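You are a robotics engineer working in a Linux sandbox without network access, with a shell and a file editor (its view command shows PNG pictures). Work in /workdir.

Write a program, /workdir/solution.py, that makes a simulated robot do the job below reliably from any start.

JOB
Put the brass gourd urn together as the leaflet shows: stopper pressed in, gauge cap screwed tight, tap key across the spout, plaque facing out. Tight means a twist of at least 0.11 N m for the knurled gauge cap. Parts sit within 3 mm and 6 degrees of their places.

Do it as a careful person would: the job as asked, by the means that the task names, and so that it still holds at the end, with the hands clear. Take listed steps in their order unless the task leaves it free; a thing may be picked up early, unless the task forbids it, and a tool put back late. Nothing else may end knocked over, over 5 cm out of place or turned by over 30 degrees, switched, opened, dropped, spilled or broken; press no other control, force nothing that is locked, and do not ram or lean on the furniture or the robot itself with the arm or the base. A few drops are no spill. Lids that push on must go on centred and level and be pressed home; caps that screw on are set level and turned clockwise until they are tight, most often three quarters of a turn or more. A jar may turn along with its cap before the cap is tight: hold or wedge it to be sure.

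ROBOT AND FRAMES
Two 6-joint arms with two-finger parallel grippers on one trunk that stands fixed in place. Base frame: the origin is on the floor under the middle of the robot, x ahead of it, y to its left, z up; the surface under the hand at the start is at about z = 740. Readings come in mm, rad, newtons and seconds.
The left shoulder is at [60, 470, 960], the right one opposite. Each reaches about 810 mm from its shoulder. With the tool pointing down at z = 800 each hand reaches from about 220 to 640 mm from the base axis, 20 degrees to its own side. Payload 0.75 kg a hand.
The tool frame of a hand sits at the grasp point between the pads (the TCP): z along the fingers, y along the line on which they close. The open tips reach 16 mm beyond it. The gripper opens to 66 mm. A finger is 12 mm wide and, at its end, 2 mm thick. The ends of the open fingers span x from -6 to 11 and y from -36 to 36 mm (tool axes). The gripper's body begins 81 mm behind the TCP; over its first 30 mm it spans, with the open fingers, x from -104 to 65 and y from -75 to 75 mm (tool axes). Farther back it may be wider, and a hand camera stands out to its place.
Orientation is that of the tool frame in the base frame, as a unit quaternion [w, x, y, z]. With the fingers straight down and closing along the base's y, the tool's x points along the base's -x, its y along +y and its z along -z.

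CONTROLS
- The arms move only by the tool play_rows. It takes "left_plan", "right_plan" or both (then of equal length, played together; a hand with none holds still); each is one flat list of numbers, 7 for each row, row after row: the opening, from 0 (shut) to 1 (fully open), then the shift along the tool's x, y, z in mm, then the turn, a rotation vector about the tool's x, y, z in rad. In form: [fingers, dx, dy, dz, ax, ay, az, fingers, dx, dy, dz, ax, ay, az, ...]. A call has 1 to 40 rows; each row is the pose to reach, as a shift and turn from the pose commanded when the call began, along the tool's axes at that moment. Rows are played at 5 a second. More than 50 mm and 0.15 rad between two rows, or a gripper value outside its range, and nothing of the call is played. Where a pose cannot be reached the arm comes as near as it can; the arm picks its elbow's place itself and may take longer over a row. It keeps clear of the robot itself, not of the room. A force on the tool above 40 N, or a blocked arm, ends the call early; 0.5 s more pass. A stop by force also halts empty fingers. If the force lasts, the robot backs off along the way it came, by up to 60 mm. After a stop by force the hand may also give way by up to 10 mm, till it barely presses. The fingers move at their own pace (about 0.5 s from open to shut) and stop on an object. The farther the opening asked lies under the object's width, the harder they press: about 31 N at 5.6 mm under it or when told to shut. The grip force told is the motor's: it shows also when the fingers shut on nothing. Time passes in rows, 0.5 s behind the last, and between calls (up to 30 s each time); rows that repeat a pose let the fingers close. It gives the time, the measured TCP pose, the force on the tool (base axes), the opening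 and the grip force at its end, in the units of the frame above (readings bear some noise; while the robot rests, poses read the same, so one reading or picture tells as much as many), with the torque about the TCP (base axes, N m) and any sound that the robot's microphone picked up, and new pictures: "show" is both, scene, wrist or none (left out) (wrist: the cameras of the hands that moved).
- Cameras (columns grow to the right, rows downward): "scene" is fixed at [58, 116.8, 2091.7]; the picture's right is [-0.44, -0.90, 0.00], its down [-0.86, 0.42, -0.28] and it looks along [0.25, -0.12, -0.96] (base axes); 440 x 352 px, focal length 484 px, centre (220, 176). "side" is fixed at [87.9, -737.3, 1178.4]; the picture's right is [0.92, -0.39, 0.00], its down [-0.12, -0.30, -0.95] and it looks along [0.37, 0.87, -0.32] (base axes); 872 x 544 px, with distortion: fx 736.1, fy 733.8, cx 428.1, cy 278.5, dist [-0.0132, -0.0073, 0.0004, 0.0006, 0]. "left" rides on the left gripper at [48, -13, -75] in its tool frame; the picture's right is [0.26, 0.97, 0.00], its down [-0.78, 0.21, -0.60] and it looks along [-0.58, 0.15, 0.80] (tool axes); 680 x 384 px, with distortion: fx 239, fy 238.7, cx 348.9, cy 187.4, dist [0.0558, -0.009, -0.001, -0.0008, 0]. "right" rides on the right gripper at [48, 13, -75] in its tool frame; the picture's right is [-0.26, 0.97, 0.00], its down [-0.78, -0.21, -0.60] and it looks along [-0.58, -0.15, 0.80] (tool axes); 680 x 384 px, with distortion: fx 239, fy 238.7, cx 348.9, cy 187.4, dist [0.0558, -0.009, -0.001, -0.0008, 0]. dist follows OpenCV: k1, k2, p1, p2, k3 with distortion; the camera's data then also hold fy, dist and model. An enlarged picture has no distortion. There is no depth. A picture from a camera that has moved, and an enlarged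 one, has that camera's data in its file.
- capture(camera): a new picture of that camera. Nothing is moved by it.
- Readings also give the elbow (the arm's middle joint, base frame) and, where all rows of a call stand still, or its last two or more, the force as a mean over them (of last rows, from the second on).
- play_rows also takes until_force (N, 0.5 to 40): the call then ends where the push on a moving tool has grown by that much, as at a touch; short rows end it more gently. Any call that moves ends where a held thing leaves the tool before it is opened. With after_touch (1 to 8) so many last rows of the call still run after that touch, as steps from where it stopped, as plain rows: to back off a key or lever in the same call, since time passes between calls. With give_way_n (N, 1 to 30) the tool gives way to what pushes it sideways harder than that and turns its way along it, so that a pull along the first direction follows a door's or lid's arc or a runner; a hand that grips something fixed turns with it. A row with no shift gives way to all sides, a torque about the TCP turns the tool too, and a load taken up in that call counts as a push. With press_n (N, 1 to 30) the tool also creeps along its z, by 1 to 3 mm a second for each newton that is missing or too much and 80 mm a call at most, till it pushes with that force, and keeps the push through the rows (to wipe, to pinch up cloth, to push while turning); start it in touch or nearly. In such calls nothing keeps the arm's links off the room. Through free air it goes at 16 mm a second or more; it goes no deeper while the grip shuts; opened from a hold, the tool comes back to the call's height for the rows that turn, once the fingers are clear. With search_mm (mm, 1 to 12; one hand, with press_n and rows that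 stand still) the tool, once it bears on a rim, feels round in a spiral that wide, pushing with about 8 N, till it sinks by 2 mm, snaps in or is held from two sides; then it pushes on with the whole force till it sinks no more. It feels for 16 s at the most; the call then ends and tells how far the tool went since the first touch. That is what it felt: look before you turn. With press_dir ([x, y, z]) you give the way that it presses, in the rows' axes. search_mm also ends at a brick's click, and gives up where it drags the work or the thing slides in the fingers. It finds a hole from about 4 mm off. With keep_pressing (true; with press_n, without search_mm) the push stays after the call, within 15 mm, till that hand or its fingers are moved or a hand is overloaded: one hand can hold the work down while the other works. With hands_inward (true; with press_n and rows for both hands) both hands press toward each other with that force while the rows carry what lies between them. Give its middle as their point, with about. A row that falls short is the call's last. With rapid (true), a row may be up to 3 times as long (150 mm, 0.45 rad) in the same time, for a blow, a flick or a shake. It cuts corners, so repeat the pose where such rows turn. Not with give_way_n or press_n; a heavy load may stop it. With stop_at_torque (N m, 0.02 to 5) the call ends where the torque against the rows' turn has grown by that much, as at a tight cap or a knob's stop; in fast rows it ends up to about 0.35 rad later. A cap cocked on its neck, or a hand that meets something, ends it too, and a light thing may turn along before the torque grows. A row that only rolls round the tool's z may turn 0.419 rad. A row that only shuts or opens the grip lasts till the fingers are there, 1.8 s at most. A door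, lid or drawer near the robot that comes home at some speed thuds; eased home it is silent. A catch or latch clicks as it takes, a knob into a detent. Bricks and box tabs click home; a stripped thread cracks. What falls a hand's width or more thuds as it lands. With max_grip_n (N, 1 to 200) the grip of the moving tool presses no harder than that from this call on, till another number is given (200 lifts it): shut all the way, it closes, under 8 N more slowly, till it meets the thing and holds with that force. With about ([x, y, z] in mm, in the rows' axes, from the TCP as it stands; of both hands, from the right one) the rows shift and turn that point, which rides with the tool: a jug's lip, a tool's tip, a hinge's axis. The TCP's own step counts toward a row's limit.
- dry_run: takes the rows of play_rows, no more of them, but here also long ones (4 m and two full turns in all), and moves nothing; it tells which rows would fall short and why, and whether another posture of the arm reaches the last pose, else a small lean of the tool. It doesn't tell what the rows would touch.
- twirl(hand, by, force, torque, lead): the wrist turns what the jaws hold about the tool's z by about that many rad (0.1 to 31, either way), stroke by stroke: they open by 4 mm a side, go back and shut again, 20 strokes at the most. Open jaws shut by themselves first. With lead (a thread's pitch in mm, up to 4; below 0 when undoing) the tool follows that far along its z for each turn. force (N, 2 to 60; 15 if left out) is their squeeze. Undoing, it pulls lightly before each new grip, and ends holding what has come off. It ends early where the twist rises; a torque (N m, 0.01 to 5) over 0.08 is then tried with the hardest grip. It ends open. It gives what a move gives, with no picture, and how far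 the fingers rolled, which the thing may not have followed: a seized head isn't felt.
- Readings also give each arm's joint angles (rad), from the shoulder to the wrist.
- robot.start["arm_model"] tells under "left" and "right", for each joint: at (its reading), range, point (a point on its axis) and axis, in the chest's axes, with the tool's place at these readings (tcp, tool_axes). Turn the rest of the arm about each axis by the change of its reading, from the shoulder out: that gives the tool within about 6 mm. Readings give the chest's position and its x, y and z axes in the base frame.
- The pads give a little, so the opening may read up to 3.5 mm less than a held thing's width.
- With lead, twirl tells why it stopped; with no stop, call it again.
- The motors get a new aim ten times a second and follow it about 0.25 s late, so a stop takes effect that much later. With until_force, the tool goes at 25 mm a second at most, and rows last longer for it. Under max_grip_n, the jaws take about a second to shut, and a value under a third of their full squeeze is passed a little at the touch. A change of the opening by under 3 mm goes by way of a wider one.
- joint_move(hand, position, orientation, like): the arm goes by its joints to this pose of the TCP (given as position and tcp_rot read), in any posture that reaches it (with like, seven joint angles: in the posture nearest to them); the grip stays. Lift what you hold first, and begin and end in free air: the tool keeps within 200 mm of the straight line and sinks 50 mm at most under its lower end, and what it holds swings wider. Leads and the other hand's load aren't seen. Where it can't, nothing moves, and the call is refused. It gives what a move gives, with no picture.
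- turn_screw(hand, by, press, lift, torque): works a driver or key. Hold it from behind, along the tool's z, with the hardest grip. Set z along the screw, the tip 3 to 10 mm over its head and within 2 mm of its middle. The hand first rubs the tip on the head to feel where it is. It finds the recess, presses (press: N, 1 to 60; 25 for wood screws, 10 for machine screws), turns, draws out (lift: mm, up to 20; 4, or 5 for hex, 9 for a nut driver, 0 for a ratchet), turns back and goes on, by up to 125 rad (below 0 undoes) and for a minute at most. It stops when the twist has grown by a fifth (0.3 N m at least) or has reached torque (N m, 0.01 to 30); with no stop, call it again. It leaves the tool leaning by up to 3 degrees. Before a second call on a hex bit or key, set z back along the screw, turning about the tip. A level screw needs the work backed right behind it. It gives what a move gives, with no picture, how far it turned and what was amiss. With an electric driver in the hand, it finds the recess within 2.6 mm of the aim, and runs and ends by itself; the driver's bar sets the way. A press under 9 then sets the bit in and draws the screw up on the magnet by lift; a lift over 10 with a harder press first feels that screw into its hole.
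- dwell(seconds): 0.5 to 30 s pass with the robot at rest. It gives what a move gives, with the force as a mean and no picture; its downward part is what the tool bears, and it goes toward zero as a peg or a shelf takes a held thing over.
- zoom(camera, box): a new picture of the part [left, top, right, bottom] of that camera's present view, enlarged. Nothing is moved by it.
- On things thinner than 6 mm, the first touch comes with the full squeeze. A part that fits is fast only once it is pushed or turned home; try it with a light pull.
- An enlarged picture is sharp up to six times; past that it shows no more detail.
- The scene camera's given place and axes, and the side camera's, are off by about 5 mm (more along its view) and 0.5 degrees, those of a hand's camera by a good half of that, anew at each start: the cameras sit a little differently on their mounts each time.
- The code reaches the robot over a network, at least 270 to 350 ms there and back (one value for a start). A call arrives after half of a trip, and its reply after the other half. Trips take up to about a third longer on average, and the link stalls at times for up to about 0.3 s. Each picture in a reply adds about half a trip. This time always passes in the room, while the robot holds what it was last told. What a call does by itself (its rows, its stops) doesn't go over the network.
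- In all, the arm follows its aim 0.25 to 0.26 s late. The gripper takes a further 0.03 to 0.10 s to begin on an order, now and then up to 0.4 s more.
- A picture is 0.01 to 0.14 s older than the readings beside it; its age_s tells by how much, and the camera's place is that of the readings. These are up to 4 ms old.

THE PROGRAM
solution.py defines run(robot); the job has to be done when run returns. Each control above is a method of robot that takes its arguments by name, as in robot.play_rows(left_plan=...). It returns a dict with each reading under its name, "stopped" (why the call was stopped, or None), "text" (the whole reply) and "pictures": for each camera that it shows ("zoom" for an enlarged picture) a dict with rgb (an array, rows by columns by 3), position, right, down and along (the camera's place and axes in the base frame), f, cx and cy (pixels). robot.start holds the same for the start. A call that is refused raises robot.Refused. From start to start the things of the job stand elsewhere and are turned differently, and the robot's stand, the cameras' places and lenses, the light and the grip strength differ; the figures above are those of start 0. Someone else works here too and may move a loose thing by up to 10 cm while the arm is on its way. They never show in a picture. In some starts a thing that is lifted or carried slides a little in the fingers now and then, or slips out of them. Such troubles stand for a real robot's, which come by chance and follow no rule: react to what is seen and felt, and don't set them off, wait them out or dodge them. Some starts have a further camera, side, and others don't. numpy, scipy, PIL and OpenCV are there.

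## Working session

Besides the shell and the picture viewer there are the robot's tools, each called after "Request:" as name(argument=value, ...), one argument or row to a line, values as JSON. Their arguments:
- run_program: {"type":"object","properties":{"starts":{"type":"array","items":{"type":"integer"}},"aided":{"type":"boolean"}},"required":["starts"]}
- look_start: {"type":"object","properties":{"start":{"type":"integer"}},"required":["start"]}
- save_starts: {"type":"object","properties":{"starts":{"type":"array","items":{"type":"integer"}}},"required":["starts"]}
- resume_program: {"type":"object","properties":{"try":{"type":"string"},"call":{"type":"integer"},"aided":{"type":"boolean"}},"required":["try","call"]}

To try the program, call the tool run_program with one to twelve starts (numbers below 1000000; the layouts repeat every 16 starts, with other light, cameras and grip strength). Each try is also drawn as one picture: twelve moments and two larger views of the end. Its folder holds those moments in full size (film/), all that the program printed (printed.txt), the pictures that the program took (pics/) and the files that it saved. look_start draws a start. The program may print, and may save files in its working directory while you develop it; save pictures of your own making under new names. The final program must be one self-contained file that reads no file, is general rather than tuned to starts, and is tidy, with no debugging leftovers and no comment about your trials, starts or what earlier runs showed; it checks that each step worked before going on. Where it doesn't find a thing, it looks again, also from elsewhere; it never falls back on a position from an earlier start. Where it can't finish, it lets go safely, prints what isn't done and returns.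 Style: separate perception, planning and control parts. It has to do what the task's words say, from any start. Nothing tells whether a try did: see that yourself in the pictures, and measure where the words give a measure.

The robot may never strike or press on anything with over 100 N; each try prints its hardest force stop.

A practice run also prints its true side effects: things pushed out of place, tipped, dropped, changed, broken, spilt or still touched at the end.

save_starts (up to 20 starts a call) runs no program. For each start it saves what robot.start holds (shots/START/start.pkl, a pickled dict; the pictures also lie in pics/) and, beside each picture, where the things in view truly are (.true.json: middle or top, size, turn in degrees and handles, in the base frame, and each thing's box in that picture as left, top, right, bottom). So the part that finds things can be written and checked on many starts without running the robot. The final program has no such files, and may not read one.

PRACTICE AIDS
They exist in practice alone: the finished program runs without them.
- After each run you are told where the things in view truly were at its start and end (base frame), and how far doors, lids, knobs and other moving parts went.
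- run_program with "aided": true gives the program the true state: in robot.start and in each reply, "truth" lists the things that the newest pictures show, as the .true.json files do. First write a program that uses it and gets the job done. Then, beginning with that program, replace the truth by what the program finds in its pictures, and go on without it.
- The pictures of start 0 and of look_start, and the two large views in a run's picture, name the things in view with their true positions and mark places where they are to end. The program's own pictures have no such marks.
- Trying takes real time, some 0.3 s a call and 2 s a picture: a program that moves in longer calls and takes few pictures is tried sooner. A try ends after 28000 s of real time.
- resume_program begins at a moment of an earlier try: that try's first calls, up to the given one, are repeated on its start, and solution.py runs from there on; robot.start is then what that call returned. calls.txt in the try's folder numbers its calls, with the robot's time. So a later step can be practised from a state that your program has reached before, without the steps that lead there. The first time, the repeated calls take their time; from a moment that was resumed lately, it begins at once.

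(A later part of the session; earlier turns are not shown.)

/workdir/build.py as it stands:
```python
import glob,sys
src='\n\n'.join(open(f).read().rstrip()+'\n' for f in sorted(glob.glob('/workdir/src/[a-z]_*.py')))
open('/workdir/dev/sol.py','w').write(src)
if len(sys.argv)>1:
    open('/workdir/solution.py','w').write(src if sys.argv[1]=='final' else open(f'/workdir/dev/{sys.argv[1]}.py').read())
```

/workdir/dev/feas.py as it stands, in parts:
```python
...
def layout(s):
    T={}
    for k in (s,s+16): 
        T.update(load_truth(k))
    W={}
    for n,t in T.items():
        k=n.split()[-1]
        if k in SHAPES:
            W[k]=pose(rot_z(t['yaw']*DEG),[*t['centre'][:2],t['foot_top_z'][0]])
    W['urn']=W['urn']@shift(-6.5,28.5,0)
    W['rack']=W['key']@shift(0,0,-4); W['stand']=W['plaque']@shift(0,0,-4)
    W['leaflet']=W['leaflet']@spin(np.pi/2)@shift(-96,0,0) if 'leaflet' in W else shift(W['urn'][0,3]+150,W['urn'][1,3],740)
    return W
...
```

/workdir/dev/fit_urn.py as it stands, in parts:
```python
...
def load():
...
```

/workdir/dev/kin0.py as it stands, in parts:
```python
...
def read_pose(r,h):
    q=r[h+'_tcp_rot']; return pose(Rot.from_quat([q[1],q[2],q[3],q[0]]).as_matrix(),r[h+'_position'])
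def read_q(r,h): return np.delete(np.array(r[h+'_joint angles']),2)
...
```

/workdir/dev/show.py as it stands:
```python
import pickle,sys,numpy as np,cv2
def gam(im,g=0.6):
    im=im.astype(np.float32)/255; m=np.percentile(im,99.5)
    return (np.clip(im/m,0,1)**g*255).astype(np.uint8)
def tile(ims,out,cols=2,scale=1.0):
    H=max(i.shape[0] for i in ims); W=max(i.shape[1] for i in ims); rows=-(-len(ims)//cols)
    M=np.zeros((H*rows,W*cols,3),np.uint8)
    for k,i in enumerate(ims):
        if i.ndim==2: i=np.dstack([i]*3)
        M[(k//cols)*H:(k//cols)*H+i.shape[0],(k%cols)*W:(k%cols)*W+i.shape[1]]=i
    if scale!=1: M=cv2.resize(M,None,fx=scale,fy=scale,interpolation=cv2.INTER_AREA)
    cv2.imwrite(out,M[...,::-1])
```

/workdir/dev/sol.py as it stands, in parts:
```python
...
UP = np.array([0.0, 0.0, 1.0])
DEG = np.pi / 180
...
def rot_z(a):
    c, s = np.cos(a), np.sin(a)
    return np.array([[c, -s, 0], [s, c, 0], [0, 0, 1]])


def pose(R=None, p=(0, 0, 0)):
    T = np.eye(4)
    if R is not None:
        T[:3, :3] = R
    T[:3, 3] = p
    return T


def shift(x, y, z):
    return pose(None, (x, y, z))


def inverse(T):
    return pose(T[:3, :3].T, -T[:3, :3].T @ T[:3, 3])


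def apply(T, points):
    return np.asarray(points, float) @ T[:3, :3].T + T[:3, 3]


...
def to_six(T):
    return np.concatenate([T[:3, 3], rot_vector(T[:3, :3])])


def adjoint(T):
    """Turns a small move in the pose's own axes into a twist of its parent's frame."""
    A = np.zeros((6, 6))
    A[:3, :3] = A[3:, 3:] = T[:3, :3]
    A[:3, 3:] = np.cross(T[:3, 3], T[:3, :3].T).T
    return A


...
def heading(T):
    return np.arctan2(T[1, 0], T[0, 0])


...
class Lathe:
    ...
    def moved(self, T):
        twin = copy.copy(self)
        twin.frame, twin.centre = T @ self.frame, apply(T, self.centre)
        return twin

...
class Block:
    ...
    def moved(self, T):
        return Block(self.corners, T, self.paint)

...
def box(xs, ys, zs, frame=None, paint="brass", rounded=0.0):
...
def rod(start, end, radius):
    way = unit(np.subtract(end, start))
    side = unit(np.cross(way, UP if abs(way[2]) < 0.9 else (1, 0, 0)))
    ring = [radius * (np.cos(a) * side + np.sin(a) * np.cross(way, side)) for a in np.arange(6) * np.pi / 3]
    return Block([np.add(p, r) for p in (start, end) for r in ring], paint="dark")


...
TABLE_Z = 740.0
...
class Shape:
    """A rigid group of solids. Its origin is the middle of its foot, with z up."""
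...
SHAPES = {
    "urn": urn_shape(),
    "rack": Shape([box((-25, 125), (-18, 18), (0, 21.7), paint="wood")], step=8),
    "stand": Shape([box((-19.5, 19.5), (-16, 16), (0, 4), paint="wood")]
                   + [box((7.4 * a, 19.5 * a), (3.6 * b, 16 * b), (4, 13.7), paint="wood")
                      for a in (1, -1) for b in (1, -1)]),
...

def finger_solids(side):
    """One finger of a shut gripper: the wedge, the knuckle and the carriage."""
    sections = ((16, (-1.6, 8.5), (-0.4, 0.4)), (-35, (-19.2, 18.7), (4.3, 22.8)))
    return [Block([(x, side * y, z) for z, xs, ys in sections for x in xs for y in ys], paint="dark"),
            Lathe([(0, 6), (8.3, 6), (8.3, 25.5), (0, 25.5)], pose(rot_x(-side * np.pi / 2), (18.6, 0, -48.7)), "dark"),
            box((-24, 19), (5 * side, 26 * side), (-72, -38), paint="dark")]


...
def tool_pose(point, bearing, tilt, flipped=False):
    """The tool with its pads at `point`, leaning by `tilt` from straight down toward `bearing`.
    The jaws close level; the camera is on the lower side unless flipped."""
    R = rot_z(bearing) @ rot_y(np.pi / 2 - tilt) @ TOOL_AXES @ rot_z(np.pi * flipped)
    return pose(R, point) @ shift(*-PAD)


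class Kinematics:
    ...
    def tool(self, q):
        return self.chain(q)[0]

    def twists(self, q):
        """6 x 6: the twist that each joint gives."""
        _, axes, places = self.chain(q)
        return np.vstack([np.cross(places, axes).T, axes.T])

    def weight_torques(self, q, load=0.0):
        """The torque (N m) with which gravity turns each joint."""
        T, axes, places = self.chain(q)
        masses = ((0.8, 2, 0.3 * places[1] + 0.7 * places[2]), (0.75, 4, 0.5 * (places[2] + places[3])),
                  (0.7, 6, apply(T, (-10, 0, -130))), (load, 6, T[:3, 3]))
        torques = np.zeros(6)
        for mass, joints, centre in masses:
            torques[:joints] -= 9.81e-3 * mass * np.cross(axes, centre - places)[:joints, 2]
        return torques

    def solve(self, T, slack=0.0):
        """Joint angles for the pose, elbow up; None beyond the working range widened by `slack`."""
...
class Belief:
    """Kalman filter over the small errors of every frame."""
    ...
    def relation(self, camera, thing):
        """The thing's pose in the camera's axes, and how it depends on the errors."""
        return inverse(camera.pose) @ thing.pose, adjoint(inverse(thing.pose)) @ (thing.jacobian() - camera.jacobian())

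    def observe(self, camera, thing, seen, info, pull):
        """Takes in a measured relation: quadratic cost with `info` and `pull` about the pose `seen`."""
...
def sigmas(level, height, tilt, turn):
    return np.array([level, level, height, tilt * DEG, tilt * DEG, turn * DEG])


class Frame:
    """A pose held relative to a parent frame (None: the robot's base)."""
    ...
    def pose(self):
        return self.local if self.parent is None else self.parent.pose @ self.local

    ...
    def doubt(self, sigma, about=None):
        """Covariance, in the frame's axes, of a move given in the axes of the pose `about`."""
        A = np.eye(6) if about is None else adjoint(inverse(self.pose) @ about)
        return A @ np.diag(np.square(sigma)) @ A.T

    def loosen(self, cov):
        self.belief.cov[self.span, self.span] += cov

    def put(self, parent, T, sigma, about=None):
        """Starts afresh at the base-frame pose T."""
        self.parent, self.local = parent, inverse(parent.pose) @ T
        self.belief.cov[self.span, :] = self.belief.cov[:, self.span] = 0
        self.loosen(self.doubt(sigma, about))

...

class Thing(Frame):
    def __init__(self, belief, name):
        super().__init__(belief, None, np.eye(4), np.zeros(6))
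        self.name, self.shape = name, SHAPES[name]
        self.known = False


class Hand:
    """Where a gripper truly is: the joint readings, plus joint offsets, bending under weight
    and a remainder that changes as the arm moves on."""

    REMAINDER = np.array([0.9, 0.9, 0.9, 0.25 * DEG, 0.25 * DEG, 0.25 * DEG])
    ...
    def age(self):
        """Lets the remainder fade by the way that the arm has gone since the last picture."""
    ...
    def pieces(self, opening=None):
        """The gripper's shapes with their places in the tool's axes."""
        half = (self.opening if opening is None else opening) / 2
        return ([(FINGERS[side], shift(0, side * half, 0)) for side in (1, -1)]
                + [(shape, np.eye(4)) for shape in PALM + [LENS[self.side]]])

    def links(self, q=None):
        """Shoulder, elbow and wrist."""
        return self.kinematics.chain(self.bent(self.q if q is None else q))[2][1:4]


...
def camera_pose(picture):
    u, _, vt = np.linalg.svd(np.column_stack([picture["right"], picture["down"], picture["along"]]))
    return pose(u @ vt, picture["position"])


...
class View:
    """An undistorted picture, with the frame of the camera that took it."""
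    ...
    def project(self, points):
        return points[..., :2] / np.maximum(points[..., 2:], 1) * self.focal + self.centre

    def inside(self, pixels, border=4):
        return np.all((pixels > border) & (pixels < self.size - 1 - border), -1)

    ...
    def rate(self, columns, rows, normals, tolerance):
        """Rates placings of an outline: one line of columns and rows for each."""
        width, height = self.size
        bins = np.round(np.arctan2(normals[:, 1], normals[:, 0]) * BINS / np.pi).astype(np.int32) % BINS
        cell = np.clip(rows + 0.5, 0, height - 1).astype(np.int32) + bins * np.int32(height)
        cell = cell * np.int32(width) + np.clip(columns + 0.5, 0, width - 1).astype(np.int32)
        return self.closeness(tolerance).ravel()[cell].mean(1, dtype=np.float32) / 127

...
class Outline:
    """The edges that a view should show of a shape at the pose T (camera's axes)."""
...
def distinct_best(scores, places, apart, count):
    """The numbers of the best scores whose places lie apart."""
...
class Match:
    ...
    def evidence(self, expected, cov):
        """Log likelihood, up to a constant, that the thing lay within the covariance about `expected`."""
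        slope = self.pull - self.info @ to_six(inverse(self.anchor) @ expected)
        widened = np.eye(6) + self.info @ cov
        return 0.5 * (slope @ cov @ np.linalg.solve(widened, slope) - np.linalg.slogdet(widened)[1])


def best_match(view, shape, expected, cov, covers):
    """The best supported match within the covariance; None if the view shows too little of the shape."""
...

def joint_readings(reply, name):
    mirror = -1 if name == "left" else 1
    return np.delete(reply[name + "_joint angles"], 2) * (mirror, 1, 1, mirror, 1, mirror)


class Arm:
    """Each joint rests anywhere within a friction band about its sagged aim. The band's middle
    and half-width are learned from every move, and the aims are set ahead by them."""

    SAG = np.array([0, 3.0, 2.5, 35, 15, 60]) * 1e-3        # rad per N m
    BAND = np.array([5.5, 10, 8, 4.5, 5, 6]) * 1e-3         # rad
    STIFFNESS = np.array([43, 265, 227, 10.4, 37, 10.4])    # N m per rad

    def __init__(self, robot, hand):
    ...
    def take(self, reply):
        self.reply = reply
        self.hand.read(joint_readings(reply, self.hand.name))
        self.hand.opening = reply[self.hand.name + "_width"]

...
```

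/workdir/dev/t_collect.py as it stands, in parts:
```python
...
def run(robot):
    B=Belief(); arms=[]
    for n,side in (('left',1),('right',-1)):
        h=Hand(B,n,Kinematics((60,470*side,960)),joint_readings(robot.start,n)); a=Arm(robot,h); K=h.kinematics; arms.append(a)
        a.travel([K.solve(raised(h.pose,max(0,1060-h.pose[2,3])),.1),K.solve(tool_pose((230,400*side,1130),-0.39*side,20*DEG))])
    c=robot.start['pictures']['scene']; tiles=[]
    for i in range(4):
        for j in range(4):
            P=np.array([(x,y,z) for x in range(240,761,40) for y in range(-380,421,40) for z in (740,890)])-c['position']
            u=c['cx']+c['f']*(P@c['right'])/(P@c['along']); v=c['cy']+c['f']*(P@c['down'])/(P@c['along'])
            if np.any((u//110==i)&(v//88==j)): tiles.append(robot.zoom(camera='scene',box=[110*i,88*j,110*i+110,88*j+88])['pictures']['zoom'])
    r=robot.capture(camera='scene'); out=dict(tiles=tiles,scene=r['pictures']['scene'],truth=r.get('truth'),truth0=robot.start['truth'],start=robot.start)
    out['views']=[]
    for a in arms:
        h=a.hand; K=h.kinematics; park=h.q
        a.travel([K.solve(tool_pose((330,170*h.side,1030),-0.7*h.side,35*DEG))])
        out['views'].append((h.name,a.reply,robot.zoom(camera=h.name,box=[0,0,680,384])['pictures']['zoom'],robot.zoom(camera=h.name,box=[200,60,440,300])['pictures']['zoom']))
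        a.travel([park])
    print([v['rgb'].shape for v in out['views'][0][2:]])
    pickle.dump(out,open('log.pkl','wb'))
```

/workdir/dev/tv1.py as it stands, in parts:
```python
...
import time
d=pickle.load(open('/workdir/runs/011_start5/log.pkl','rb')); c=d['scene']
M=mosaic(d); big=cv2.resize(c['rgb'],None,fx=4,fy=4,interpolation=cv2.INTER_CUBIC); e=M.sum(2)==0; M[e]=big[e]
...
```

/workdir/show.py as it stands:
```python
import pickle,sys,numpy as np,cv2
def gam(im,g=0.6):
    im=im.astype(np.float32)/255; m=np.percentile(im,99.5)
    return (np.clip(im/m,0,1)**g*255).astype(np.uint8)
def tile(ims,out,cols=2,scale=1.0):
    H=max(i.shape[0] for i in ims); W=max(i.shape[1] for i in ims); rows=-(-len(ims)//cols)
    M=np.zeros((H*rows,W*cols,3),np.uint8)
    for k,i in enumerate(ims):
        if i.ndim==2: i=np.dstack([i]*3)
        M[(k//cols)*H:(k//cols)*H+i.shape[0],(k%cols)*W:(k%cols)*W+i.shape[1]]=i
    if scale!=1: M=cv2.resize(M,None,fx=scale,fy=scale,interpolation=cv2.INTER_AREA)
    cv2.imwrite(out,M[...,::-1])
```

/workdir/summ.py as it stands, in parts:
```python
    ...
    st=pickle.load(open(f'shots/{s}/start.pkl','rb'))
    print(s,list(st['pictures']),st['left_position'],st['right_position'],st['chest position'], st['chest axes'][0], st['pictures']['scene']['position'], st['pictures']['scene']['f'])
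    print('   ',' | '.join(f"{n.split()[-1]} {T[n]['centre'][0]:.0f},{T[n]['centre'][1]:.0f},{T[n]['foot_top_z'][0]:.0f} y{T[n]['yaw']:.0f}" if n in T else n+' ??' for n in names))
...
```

```bash
cd /workdir && python - <<'E'
p='/workdir/src/b_models.py'; s=open(p).read()
s=s.replace('''def finger_solids(side):''','''class Jaws(Shape):
    """Both fingers' wedges and knuckles. Only their outer outline is true enough to be matched."""

    def __init__(self, opening):
        super().__init__([solid.moved(shift(0, side * opening / 2, 0)) for side in (1, -1)
                          for solid in finger_solids(side)[:2]], step=20)

    def shows(self, points, rim):
        return rim & ((points[:, 2] > -33) | ((points[:, 2] < -36) & (points[:, 0] > 19.5)))


def finger_solids(side):''')
open(p,'w').write(s)
p='/workdir/src/d_belief.py'; s=open(p).read()
s=s.replace('''class Thing(Frame):
    def __init__(self, belief, name):
        super().__init__(belief, None, np.eye(4), np.zeros(6))
        self.name, self.shape = name, SHAPES[name]
        self.known = False
''','''class Thing(Frame):
    """`mishap` is the covariance of a shift that it may suffer unseen where it now is."""

    def __init__(self, belief, name):
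        super().__init__(belief, None, np.eye(4), np.zeros(6))
        self.name, self.shape = name, SHAPES[name]
        self.known, self.mishap = False, np.zeros((6, 6))

    def cloud(self):
        return apply(self.pose, self.shape.cloud)
''')
open(p,'w').write(s)
p='/workdir/src/c_kinematics.py'; s=open(p).read()
s=s.replace('''    def weight_torques(''','''    def refine(self, q, T, sigma):
        """Corrects rounded joint readings by a reading T of the tool's pose, good to `sigma`."""
        here = self.tool(q)
        J = adjoint(inverse(here)) @ self.twists(q) / sigma[:, None]
        return q + np.linalg.solve(J.T @ J + np.eye(6) / 1e-3 ** 2, J.T @ (to_six(inverse(here) @ T) / sigma))

    def weight_torques(''')
open(p,'w').write(s)
E
cat > src/f_eyes.py <<'E'
# ======================================================================
# Perception III: taking pictures, finding things and keeping track of them
# ======================================================================

TABLE_AREA = (215, 720, -420, 480)
SEEN_SUPPORT = 0.42
HOLDERS = {"rack": {"key": shift(0, 0, 4), "tube": shift(100, 0, 4)}, "stand": {"plaque": shift(0, 0, 4)}}
LOOKS = {       # in the order of the search: a point of each thing, and the tint that shows how far round it
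    "leaflet": ((0, 0, 0), None, 0), "urn": ((0, 0, 80), "brass", 55), "dome": ((0, 0, 45), "brass", 38),
    "rack": ((50, 0, 21), "dark", 12), "stand": ((0, 0, 14), "dark", 12), "basket": ((0, 0, 30), None, 0),
    "disc": ((0, 0, 3), None, 0), "stem": ((0, 0, 10), None, 0), "stopper": ((0, 0, 15), "brass", 11),
    "cap": ((0, 0, 20), "brass", 10), "key": ((0, 0, 39), "dark", 3), "tube": ((0, 0, 45), None, 0),
    "plaque": ((0, 0, 22), "dark", 2)}


def read_joints(reply, name, kinematics):
    mirror = -1 if name == "left" else 1
    q = np.delete(reply[name + "_joint angles"], 2) * (mirror, 1, 1, mirror, 1, mirror)
    return kinematics.refine(q, pose(kinematics.tool(q)[:3, :3], reply[name + "_position"]), sigmas(0.15, 0.15, 9, 9))


def tints(view):
    """Masks of what is brass-coloured, dark and colourful, judged against the table's grey."""
    rgb = cv2.GaussianBlur(view.rgb, (0, 0), 1.2).astype(np.float32) + 4
    few = rgb[::6, ::6].reshape(-1, 3)
    few = few[np.ptp(few, axis=1) < 0.25 * few.max(1)]
    grey = np.median(few[few.sum(1) >= np.percentile(few.sum(1), 70)], 0)
    red, green, blue = cv2.split(rgb / grey.astype(np.float32))
    high, low = np.maximum(red, np.maximum(green, blue)), np.minimum(red, np.minimum(green, blue))
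    return {"brass": (blue < 0.62 * green) & (green > 0.6 * red) & (green < 1.05 * red), "dark": green < 0.6,
            "colourful": (low < 0.62 * high) & (high > 0.3)}


def table_grid(step, area=TABLE_AREA):
    x, y = np.meshgrid(np.arange(area[0], area[1], step), np.arange(area[2], area[3], step))
    return np.column_stack([x.ravel(), y.ravel(), np.full(x.size, TABLE_Z)])


def sweep(view, shape, rest, places, turns, covers):
    """Tries the shape, resting as in `rest`, at all places and turns: the best few base-frame poses."""
    to_camera, rated = inverse(view.camera.pose), []
    distance = np.linalg.norm(apply(to_camera, places), axis=1).mean()
    tolerance = max(2.0 * view.focal / distance, 1.5)
    cells = np.unique((places - places.min(0)) // (0.13 * distance), axis=0, return_inverse=True)[1].ravel()
    for cell in range(cells.max() + 1):
        near = places[cells == cell]
        middle = near.mean(0)
        shifts = ((near - middle) @ to_camera[:3, :3].T).astype(np.float32)
        for turn in turns:
            outline = Outline(view, shape, to_camera @ pose(rot_z(turn), middle) @ rest, covers, samples=100)
            if outline.count >= 15:
                some = outline.some(70)
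                x, y, z = (shifts[:, k, None] + outline.seen[some, k].astype(np.float32) for k in range(3))
                z = view.focal / z
                scores = view.rate(x * z + float(view.centre[0]), y * z + float(view.centre[1]),
                                   outline.normals[some], tolerance)
                rated += [(scores[k], *near[k], turn) for k in np.argsort(-scores)[:12]]
    if not rated:
        return []
    rated = np.array(rated)
    apart = np.column_stack([rated[:, 1:3], 25 * np.cos(rated[:, 4]), 25 * np.sin(rated[:, 4])])
    return [pose(rot_z(rated[k, 4]), rated[k, 1:4]) @ rest for k in distinct_best(rated[:, 0], apart, 14, 5)]


class Eyes:
    """Keeps the belief about hands and things up to date from pictures."""

    def __init__(self, robot):
        self.robot, self.belief, start = robot, Belief(), robot.start
        self.table = Frame(self.belief, None, np.eye(4), np.zeros(6))
        self.things = {name: Thing(self.belief, name) for name in SHAPES}
        self.overhead = Frame(self.belief, None, camera_pose(start["pictures"]["scene"]), sigmas(5, 10, 0.5, 0.5))
        self.hands, self.mounts, self.clutter = {}, {}, np.zeros((0, 3))
        for name, side in (("left", 1), ("right", -1)):
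            kinematics = Kinematics(np.add(start["chest position"], (60, 470 * side, 0)))
            hand = self.hands[name] = Hand(self.belief, name, kinematics, read_joints(start, name, kinematics))
            self.mounts[name] = inverse(hand.pose) @ camera_pose(start["pictures"][name])
            hand.camera = Frame(self.belief, hand, self.mounts[name], sigmas(2.6, 5, 0.3, 0.3))

    def known(self):
        return [thing for thing in self.things.values() if thing.known]

    def covers(self, camera, without=()):
        """All that may hide something from the camera, in its axes."""
        found = [(thing.shape, thing.pose) for thing in self.known() if thing not in without]
        for hand in self.hands.values():
            if hand.camera is camera:
                found += [(shape, hand.pose @ T) for shape, T in hand.pieces()[:2] if hand not in without]
            else:
                found += [(shape, hand.pose @ T) for shape, T in hand.pieces()] + [(hand.limbs(), np.eye(4))]
        back = inverse(camera.pose)
        return [(shape, back @ T) for shape, T in found]

    # ---------------------------------------------------------------- pictures

    def from_above(self, area=TABLE_AREA):
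        """The scene camera's picture, four times enlarged where it shows the area."""
        whole = self.robot.capture(camera="scene")["pictures"]["scene"]
        view, (height, width) = View(whole, self.overhead), whole["rgb"].shape[:2]
        places = table_grid(20, (area[0] + 25, area[1] + 40, area[2] + 40, area[3] - 40))
        pixels = view.project(apply(inverse(self.overhead.pose), np.vstack([places, places + 150 * UP])))
        big = cv2.resize(whole["rgb"], None, fx=4, fy=4, interpolation=cv2.INTER_CUBIC).astype(np.float32)
        gains = [1.0]
        for column, row in np.unique(pixels[view.inside(pixels)] // (width / 4, height / 4), axis=0):
            box_ = [int(v) for v in np.array([column, row, column + 1, row + 1]) * (width, height, width, height) / 4]
            tile = self.robot.zoom(camera="scene", box=box_)["pictures"]["zoom"]
            scale = 4 * whole["f"] / tile["f"]
            offset = 4 * np.array([whole["cx"], whole["cy"]]) - 0.5 - scale * (np.array([tile["cx"], tile["cy"]]) - 0.5)
            placed = cv2.warpAffine(tile["rgb"], np.column_stack([scale * np.eye(2), offset]), big.shape[1::-1],
                                    borderMode=cv2.BORDER_REPLICATE)
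            part = slice(4 * box_[1], 4 * box_[3]), slice(4 * box_[0], 4 * box_[2])
            unclipped = np.maximum(big[part], placed[part]).max(2) < 250
            gains.append(big[part][unclipped].mean() / placed[part][unclipped].mean())
            big[part] = placed[part] * gains[-1]
        rgb = np.clip(big / max(gains) + 0.5, 0, 255).astype(np.uint8)
        return View({"rgb": rgb, **{key: 4 * whole[key] for key in ("f", "cx", "cy")}}, self.overhead)

    def from_hand(self, hand, points=None, margin=12):
        """A picture of the hand's camera, enlarged on the base-frame points."""
        lens = self.robot.start["pictures"][hand.name]
        size = np.array(lens["rgb"].shape[1::-1], float)
        low, high = np.zeros(2), size
        if points is not None:
            seen = apply(inverse(hand.camera.pose), points)
            depth = np.maximum(seen[:, 2:], 40)
            pixels = np.clip(seen[:, :2] / depth * lens["f"] + (lens["cx"], lens["cy"]), 0, size)
            half = size * np.clip(((np.ptp(pixels, axis=0) / 2 + margin * lens["f"] / depth.mean()) / size).max(),
                                  max(lens["f"] / depth.mean() / 8, 0.1), 0.5)
            middle = np.clip((pixels.min(0) + pixels.max(0)) / 2, half, size - half)
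            low, high = middle - half, middle + half
        picture = self.robot.zoom(camera=hand.name, box=[round(v) for v in (*low, *high)])["pictures"]["zoom"]
        read = camera_pose(picture) @ inverse(self.mounts[hand.name])
        hand.read(hand.kinematics.refine(hand.q, read, sigmas(0.1, 0.1, 0.05, 0.05)))
        hand.age()
        return View(picture, hand.camera)

    # ---------------------------------------------------------------- tracking

    def check(self, view, thing):
        """Measures the thing in the view. True: seen; False: not where it should be; None: hidden."""
        expected, J = self.belief.relation(view.camera, thing)
        cov = J @ self.belief.cov @ J.T
        match = best_match(view, thing.shape, expected, cov + thing.mishap, self.covers(view.camera, [thing]))
        if match is None or match.support < SEEN_SUPPORT:
            return match and False
        if match.evidence(expected, cov + thing.mishap) > match.evidence(expected, cov) + 2:
            thing.loosen(thing.mishap)
        self.belief.observe(view.camera, thing, match.anchor, match.info, match.pull)
        return True

    def check_fingers(self, view, hand):
        """Measures where the hand's camera sits, by the fingers in its picture."""
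        expected, J = self.belief.relation(view.camera, hand)
        match = best_match(view, Jaws(hand.opening), expected, J @ self.belief.cov @ J.T, [])
        if match is None or match.support < 0.6:
            return False
        damping = np.linalg.inv(np.eye(6) + match.info @ np.diag(sigmas(0.4, 0.4, 0.4, 0.4) ** 2))
        self.belief.observe(view.camera, hand, match.anchor, damping @ match.info, damping @ match.pull)
        return True

    # ---------------------------------------------------------------- searching

    def free_places(self, view, name, area):
        """Places in view that are not taken and show the thing's tint."""
        (_, _, height), tint, radius = LOOKS[name]
        places = table_grid(3.0, area)
        seen = apply(inverse(view.camera.pose), places + height * UP)
        pixels = view.project(seen)
        keep = view.inside(pixels) & (seen[:, 2] > 60)
        if tint and keep.any():
            width = int(1.6 * radius * view.focal / np.median(seen[keep, 2])) + 1
            share = cv2.blur(tints(view)[tint].astype(np.float32), (width, width))
            keep[keep] = share[tuple(pixels[keep].astype(int).T[::-1])] > 0.55
        for thing in self.known():
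            local = apply(inverse(thing.pose), places[keep] + 10 * UP)
            behind = (local[:, 0] > 0) & (np.abs(local[:, 1]) < 210) & (thing.name == "leaflet")
            keep[keep] = (thing.shape.distance(local, 7) > 6) & ~behind
        return places[keep]

    def find(self, view, name, area=TABLE_AREA):
        """Searches the table for the thing, and takes it into the belief if it shows."""
        thing, held = self.things[name], HOLDERS.get(name, {})
        shape = Shape(thing.shape.solids + [solid.moved(T) for other, T in held.items()
                                            for solid in SHAPES[other].solids]) if held else thing.shape
        turns = [0.0] if shape.round else np.arange(0, 2 * np.pi, min(5 / shape.radius, 0.15))
        if name == "leaflet":
            area, turns = (560, 820, -200, 300), np.arange(-25, 26, 1.5) * DEG
        places, covers, best = self.free_places(view, name, area), self.covers(view.camera), None
        rest = shift(*LOOKS[name][0] * np.array([-1, -1, 0]))
        for T in sweep(view, shape, rest, places, turns, covers) if len(places) else ():
            thing.put(self.table, T, sigmas(3, 0.3, 0.1, 0 if shape.round else 3), about=pose(None, T[:3, 3]))
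            expected, J = self.belief.relation(view.camera, thing)
            match = best_match(view, shape, expected, J @ self.belief.cov @ J.T, covers)
            if match and (best is None or match.support > best[0].support):
                best = match, T
        if best is None or best[0].support < SEEN_SUPPORT + 0.08:
            return False
        match, T = best
        level = pose(None, T[:3, 3])
        thing.put(self.table, T, sigmas(40, 0.3, 0.1, 0 if shape.round else 20), about=level)
        thing.known, thing.mishap = True, thing.doubt(sigmas(4, 0, 0, 0 if shape.round else 3), about=level)
        self.belief.observe(view.camera, thing, match.anchor, match.info, match.pull)
        for other, T in held.items():
            self.stow(self.things[other], thing, thing.pose @ T)
        return True

    @staticmethod
    def stow(thing, holder, T):
        """Notes that the thing stands loosely in a holder."""
        turn = {"key": 4, "plaque": 2}.get(thing.name, 0)
        thing.put(holder, T, sigmas(0.8, 0.4, 1.2, turn))
        thing.known, thing.mishap = True, thing.doubt(sigmas(1.5, 2, 2, 2 * turn))

    def note_clutter(self, view):
        """Takes colourful patches that belong to nothing known for low obstacles."""
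        mask, back = tints(view)["colourful"].astype(np.uint8), inverse(view.camera.pose)
        for thing in self.known():
            hull = cv2.convexHull(view.project(apply(back, thing.cloud())).astype(np.int32))
            cv2.polylines(cv2.fillConvexPoly(mask, hull, 0), [hull], True, 0, 15)
        mask = cv2.morphologyEx(mask, cv2.MORPH_OPEN, np.ones((5, 5), np.uint8))
        places = table_grid(5.0) + 12 * UP
        pixels = view.project(apply(back, places))
        keep = view.inside(pixels)
        self.clutter = places[keep][mask[tuple(pixels[keep].astype(int).T[::-1])] > 0]
E
python - <<'E'
p='/workdir/src/d_belief.py'; s=open(p).read()
s+='''
    def limbs(self):
        shoulder, elbow, wrist = self.links()
        return Shape([rod(shoulder, elbow, 45), rod(elbow, wrist, 40)], step=200)
'''
open(p,'w').write(s)
p='/workdir/src/h_control.py'; s=open(p).read()
a=s.index("def joint_readings"); b=s.index("class Arm")
s=s[:a]+s[b:]
s=s.replace("joint_readings(reply, self.hand.name)","read_joints(reply, self.hand.name, self.kinematics)")
open(p,'w').write(s)
E
python build.py
cat > dev/dv.py <<'E'
# dev helpers: overlays and truth comparison
import sol
from sol import *
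from show import *
def truth_poses(tr):
    W={}
    for t in tr or []:
        k=t['name'].split()[-1]
        if k in SHAPES and 'foot_top_z' in t and 'gift' not in t['name']:
            W[k]=pose(rot_z(t['yaw']*DEG),[*t['centre'][:2],t['foot_top_z'][0]])
            if k=='urn': W[k]=W[k]@shift(-6.5,28.5,0)
    return W
def draw(view,matches,z=1):
    im=cv2.resize(gam(view.rgb),None,fx=z,fy=z,interpolation=cv2.INTER_CUBIC)
    for name,m in matches:
        if m is None or not hasattr(m,'weights'): continue
        px=view.project(apply(m.pose,m.outline.points))
        for p,w in zip(px,m.weights): cv2.circle(im,tuple(np.round(((p+.5)*z-.5)*16).astype(int)),16,(0,255,0) if w>.4 else (255,0,0),-1,cv2.LINE_AA,4)
        cv2.putText(im,f'{name} {m.support:.2f}',tuple((px.mean(0)*z).astype(int)),0,.45,(0,255,255),1)
    return im
LOG=[]
_bm=sol.best_match
def bm(view,shape,*a):
    m=_bm(view,shape,*a); n=[k for k,v in SHAPES.items() if v is shape]; LOG.append((view,n[0] if n else type(shape).__name__,m)); return m
sol.best_match=bm
E
cat > dev/tv2.py <<'E'
from dv import *
import time,glob
np.set_printoptions(suppress=True,precision=1,linewidth=200)
class Fake:
    def __init__(s,d): s.d=d; s.start=d['start']; s.miss=0
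    def capture(s,camera): return dict(pictures=dict(scene=s.d['scene']))
    def zoom(s,camera,box):
        if camera!='scene': return dict(pictures=dict(zoom=s.next))
        c=s.d['scene']
        for t in s.d['tiles']:
            if abs(4*c['cx']-t['cx']-4*box[0])<3 and abs(4*c['cy']-t['cy']-4*box[1])<3: return dict(pictures=dict(zoom=t))
        s.miss+=1; return dict(pictures=dict(zoom=c))
for f in sys.argv[1:]:
    d=pickle.load(open(f+'/log.pkl','rb')); n=f.split('start')[-1]
    if 'start' not in d: d['start']=pickle.load(open(f'/workdir/shots/{n}/start.pkl','rb'))
    R=Fake(d); E=Eyes(R); W=truth_poses(d['truth0']+d['truth'])
    for h in E.hands.values(): h.read(h.kinematics.solve(tool_pose((230,400*h.side,1130),-0.39*h.side,20*DEG)))
    t0=time.time(); v=E.from_above(); print('==',n,'missing tiles',R.miss); line=''; best=[]
    for name in LOOKS:
        if E.things[name].known: LOG.clear(); ok=E.check(v,E.things[name])
        else: LOG.clear(); t=time.time(); ok=E.find(v,name)
        ms=sorted([m for _,_,m in LOG if m],key=lambda m:-m.support); best+=[(name,m) for m in ms[:1]]
        T=E.things[name].pose; e=(T-W[name])[:2,3] if name in W and name!='leaflet' else T[:2,3]
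        line+=f"{name} {'' if ok else 'NO '}{'/'.join(f'{m.support:.2f}'[1:] for m in ms[:3])} {e}"+(f" {heading(T)/DEG:.0f}" if not SHAPES[name].round else '')+f' {time.time()-t:.1f}s| '
    print(line); E.note_clutter(v); im=draw(v,best)
    for p in v.project(apply(inverse(v.camera.pose),E.clutter)): cv2.circle(im,tuple(p.astype(int)),1,(255,0,255),-1)
    cv2.imwrite(f'/tmp/s{n}.png',im[50:1150,250:1450,::-1]); ims=[]
    for hn,rep,full,zo in d.get('views',[]):
        h=E.hands[hn]; h.read(read_joints(rep,hn,h.kinematics)); line=hn+': '
        for pic in (full,zo):
            R.next=pic; v=E.from_hand(h); LOG.clear(); t=time.time()
            if pic is full: E.check_fingers(v,h); line+=f"mount {to_six(inverse(E.mounts[hn])@h.camera.local)[:3]} "
            for name in list(LOOKS)[1:]: E.check(v,E.things[name])
            line+=' '.join(f'{k}{m.support:.2f}'.replace('0.','.') for _,k,m in LOG if m)+f' {time.time()-t:.1f}s | '; ims.append(draw(v,[(k,m) for _,k,m in LOG]))
        print(line)
    if ims: tile(ims,f'/tmp/h{n}.png'); print(' '.join(f'{k}{(E.things[k].pose-W[k])[:2,3]}' for k in W if k!='leaflet'))
E
cd dev && python tv2.py ../runs/018_start1 ../runs/018_start9
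```

```text
== 1 missing tiles 0
leaflet .73/.73/.70 [696.2 -33.2] 1 1.0s| urn .74 [3.1 1.2] 0 2.3s| dome .84 [0.8 0.6] 0.2s| rack .80 [ 334.5 -122.2] -90 4.2s| stand .72/.58/.52 [334.9  64.6] -90 1.4s| basket .78 [2.8 3.1] 0.2s| disc .63/.43/.39 [1.3 4.6] 0.2s| stem .82 [1.6 4.3] 0.2s| stopper .68/.41 [-0.2  3.2] 0.2s| cap .95/.62 [-0.5  1.8] 0.2s| key .86 [-0.9  2.9] -91 0.2s| tube .70 [-2.3  1.8] 0.2s| plaque .77 [0.4 4.1] -90 0.2s| 
left: mount [ 1.3 -1.   8. ] Jaws.87 urn.74 dome.86 rack.86 basket.67 stem.74 cap.93 tube.83 0.2s | urn.75 dome.85 basket.71 cap.94 0.1s | 
right: mount [ 1.3  2.  -2.5] Jaws.87 urn.66 dome.79 stem.82 0.2s | urn.70 dome.76 stem.86 0.1s | 
urn[3.5 3.1] stem[3.  4.4] basket[4.  4.1] disc[2.3 4.6] dome[2.8 1.6] key[1.7 2.5] tube[1.5 0.8] plaque[2.2 3.9] stopper[2.2 3.1] cap[2.6 1.9]
== 9 missing tiles 0
leaflet .90/.90/.70 [690.9 123.1] 5 0.8s| urn .75 [-6.7  0.4] -172 1.7s| dome .85 [-6.6  0.5] 0.2s| rack .87/.64 [327.4  26.2] -90 4.4s| stand .70/.70/.41 [328.6 211.8] 90 1.5s| basket .81/.52 [-5.3  0.6] 0.2s| disc .81/.66/.39 [-6.   2.2] 0.2s| stem .83 [-5.9  0.6] 0.2s| stopper .70/.57/.35 [-6.2  1.6] 0.2s| cap .88/.50 [-5.7  1.5] 0.2s| key .87 [-6.1  1.5] -91 0.2s| tube .84 [-6.8  1.3] 0.2s| plaque .82 [-6.   1.7] 90 0.2s| 
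left: mount [ 2.8  0.3 -2.2] Jaws.84 urn.69 dome.80 stem.84 0.2s | urn.72 dome.81 0.1s | 
right: mount [-1.8  0.7  9.6] Jaws.92 urn.76 dome.84 stand.87 basket.87 disc.71 stem.81 plaque.80 0.2s | urn.73 dome.83 basket.87 stem.78 0.1s | 
urn[-1.5  3.8] stem[0.4 3.6] basket[0.6 4.1] disc[0.1 6.1] dome[-4.1  2.1] key[-1.7  4.5] tube[-2.6  4.3] plaque[-0.7  5. ] stopper[-1.6  4.8] cap[-1.   4.9]
```

View /tmp/h9.png

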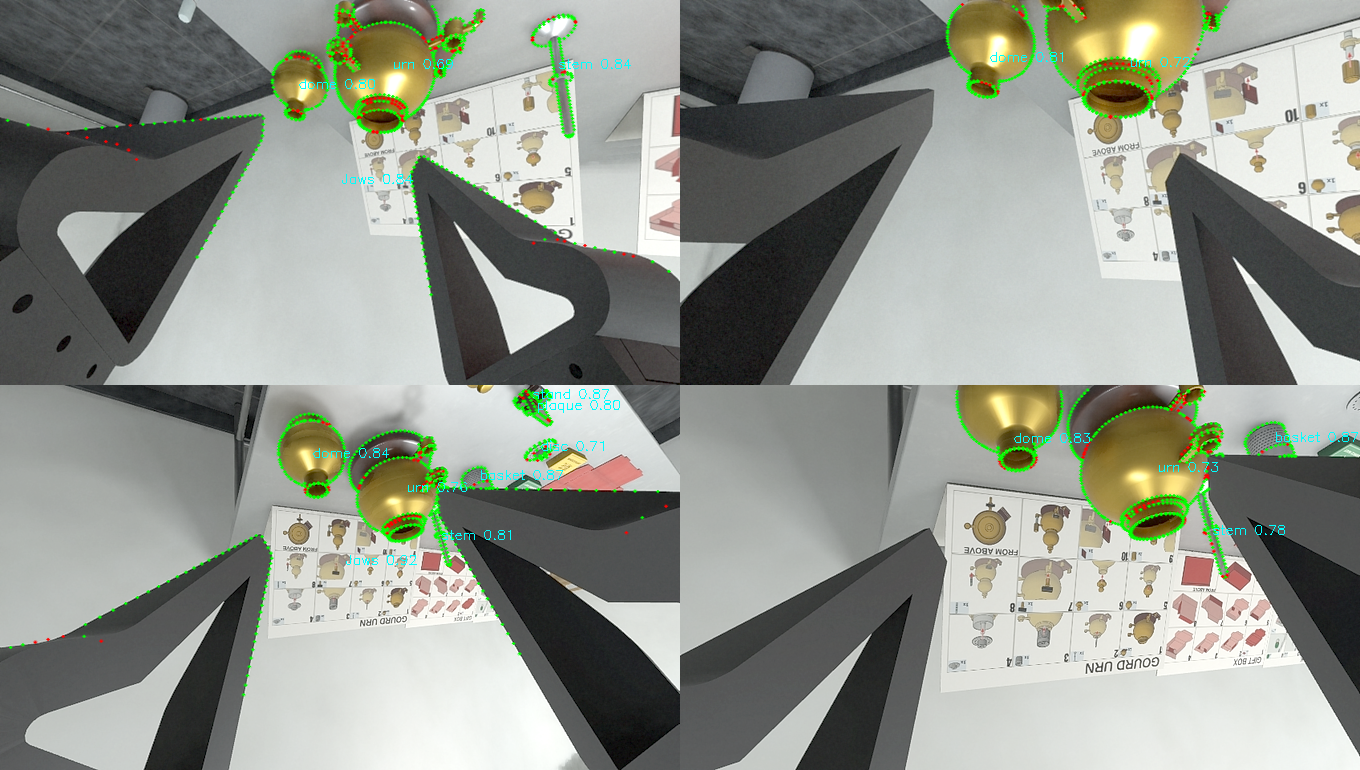

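```bash
cd /workdir/dev && python tv2.py ../runs/018_start{4,11,12,14} ../runs/011_start{0,5,7} | sed 's/ [0-9.]*s|/|/g'
```

```text
== 4 missing tiles 0
leaflet .91/.88/.88 [691.5  21. ] -1| urn .71 [ 6.6 -6.1] -90| dome .82 [ 7.6 -7.9]| rack .81/.62/.62 [287.3 -80.1] -90| stand .71/.71/.43 [288.4 106.5] 90| basket .69/.42/.36 [ 6.7 -4.2]| disc .84/.65 [ 4.7 -3.4]| stem .76 [ 5.  -4.8]| stopper .73/.31 [ 4.  -7.1]| cap .84/.84/.47 [ 6.5 -6. ]| key .73 [ 3.3 -5.3] -90| tube .86 [ 3.8 -6.5]| plaque .74 [ 3.5 -3.3] 89| 
left: mount [ 0.6  2.1 -5.4] Jaws.86 urn.67 dome.80 basket.59 stem.76 stopper.68 0.2s | urn.62 dome.81 basket.66 stem.85 cap.87 0.1s | 
right: mount [-1.6  0.4 -1.2] Jaws.84 urn.73 dome.81 disc.66 stem.78 0.2s | urn.77 dome.82 stem.81 cap.95 0.1s | 
urn[ 3.9 -5.7] stem[ 4.9 -4.5] basket[ 6.4 -4. ] disc[ 4.5 -2.9] dome[ 4.5 -7.6] key[ 2.4 -4.8] tube[ 2.8 -6. ] plaque[ 3.2 -2.8] stopper[ 3.  -6.8] cap[ 5.8 -6.1]
== 11 missing tiles 0
leaflet .91/.77/.76 [686.5  52.7] -4| urn .72 [11.6 -1.1] 180| dome .81 [10.3 -3. ]| rack .76/.60/.37 [291.2 -75.4] -90| stand .83/.63/.44 [291.9 112. ] 90| basket .75/.45 [8.5 1.2]| disc .83/.62/.40 [8.6 1.6]| stem .81 [9.6 0.8]| stopper .66/.39 [ 8.1 -1.6]| cap .89/.73/.36 [ 7.  -0.7]| key .78 [ 6.8 -0.3] -90| tube .84 [ 6.7 -1.7]| plaque .86 [7.2 1.4] 89| 
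left: mount [ 0.3 -1.  -3.8] Jaws.87 urn.67 dome.87 stem.78 stopper.70 cap.82 0.2s | urn.72 dome.83 stem.87 0.1s | 
right: mount [-0.3 -3.2 -4.1] Jaws.86 urn.71 dome.83 basket.72 disc.62 stem.54 stopper.75 0.2s | urn.74 dome.84 basket.72 stem.66 0.1s | 
urn[ 4.8 -0.5] stem[ 7.  -0.1] basket[5.9 0.5] disc[ 4.8 -2.6] dome[ 4.3 -2.8] key[ 3.3 -0.3] tube[ 3.  -1.8] plaque[4.3 1.3] stopper[ 4.3 -2.1] cap[ 3.1 -0.8]
== 12 missing tiles 0
leaflet .82/.65/.60 [708.   54.2] 11| urn .77/.50 [-8.3  2.4] -87| dome .83 [-6.7  0.5]| rack .56/.50/.44 [329.4 -22.8] -91| stand .81/.81/.36 [326.8 164.6] 90| basket .72/.55 [-6.8  3.4]| disc .83/.61/.36 [-5.8  5.1]| stem .88/.30 [-4.5  5.1]| stopper .75/.44 [-5.8  1.7]| cap .86/.70 [-5.8  2.5]| key .92 [-5.5  2.8] -91| tube .77 [-5.9  3.6]| plaque .90 [-6.   4.1] 90| 
left: mount [1.1 0.9 2.7] Jaws.87 urn.74 dome.85 stem.85 stopper.73 cap.86 0.2s | urn.75 dome.85 0.1s | 
right: mount [ 4.3 -1.5  1.8] Jaws.88 urn.71 dome.79 disc.69 stem.73 stopper.79 0.2s | urn.68 dome.80 disc.60 stem.73 0.1s | 
urn[-0.6  3.1] stem[-0.6  4.7] basket[-1.8  1.9] disc[-1.4  4.3] dome[0.9 0.8] key[-0.6  1.4] tube[-0.6  2.2] plaque[-1.8  3.1] stopper[-0.5  0.4] cap[-0.7  1.4]
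== 14 missing tiles 0
leaflet .90/.70/.70 [648.1  47.1] 3| urn .74 [10.7  0.1] 91| dome .82 [10.8 -1.5]| rack .84/.65 [292.4 -75.8] -90| stand .72/.72/.41 [291.9 110.6] -90| basket .72/.37 [8.9 0.5]| disc .85/.58/.40 [7.7 0.3]| stem .82 [8.3 0.6]| stopper .54/.46 [ 31.6 301.3]| cap .92 [ 9.4 -1.9]| key .85 [ 8.8 -1.6] -89| tube .82 [10.4 -3.7]| plaque .78 [ 8.  -0.4] -90| 
left: mount [-0.7  1.7 -0.5] Jaws.86 urn.67 dome.86 basket.69 stem.83 0.2s | urn.68 dome.84 0.1s | 
right: mount [-0.7 -0.8  2.9] Jaws.86 urn.74 dome.85 basket.68 stem.84 0.2s | urn.74 dome.84 basket.81 stem.83 0.1s | 
urn[10.3  1.5] stem[9.2 2.3] basket[9.7 2. ] disc[8.7 2.1] dome[10.3 -0.1] key[8.8 0.3] tube[10.3 -2. ] plaque[8.4 1.6] stopper[ 32.1 302.8] cap[ 9.3 -0.1]
== 0 missing tiles 0
leaflet .92/.91/.67 [614.   73.8] 7| urn .72 [-13.9  -0.6] 176| dome .84 [-12.1  -0.8]| rack .81/.61 [273.  -74.2] -90| stand .77/.22/.14 [274.1 111. ] 90| basket .77/.56/.47 [-8.5  0.1]| disc .82/.70/.39 [-8.8  0.4]| stem .82 [-8.8 -1.2]| stopper .63/.37 [-8.6 -1.7]| cap .61 [-8.6 -0.4]| key .74 [-9.  -0.8] -90| tube .87 [-8.8 -1.8]| plaque .82 [-8.6 -0.2] 90| 
== 5 missing tiles 0
leaflet .92/.69/.69 [708.4   9.1] 7| urn .73 [-12.3  -4.7] -84| dome .78 [-9.1 -3.2]| rack .82/.54/.42 [ 325.1 -127.2] -90| stand .76/.76/.76 [326.   58.3] 90| basket .78/.48 [-6.9 -2.1]| disc .78/.68/.43 [-7.5 -1. ]| stem .80 [-6.9 -2.3]| stopper .71 [-6.2 -2.8]| cap .86/.61 [-6.6 -2.3]| key .81 [-6.9 -2. ] -90| tube .87 [-6.3 -2.3]| plaque .81 [-7.1 -1.7] 90| 
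== 7 missing tiles 0
leaflet .89/.69/.67 [721.9  -5.8] -4| urn .70 [ 7.  -4.5] -96| dome .82 [ 7.7 -5. ]| rack .74/.59/.28 [ 338.3 -129.3] -90| stand .85/.85/.39 [337.5  55.8] -90| basket .75/.75/.48 [ 2.3 -3.7]| disc .83/.63/.51 [ 3.  -5.8]| stem .81 [ 3.8 -1.8]| stopper .71/.42/.36 [ 5.2 -5.2]| cap .92/.66 [ 5.3 -6.1]| key .81 [ 4.1 -5.5] -90| tube .83 [ 4.8 -6.9]| plaque .89 [ 2.5 -4.7] -89| 
```

```bash
cd /workdir/dev && python -c "
from show import *
a=cv2.imread('/tmp/s14.png')[250:1050,100:1100]; b=cv2.imread('/tmp/s12.png')[250:1050,100:1100]
cv2.imwrite('/tmp/m.png',cv2.resize(np.hstack([a,b]),None,fx=.75,fy=.75,interpolation=cv2.INTER_AREA))"
```

```text
(no output)
```

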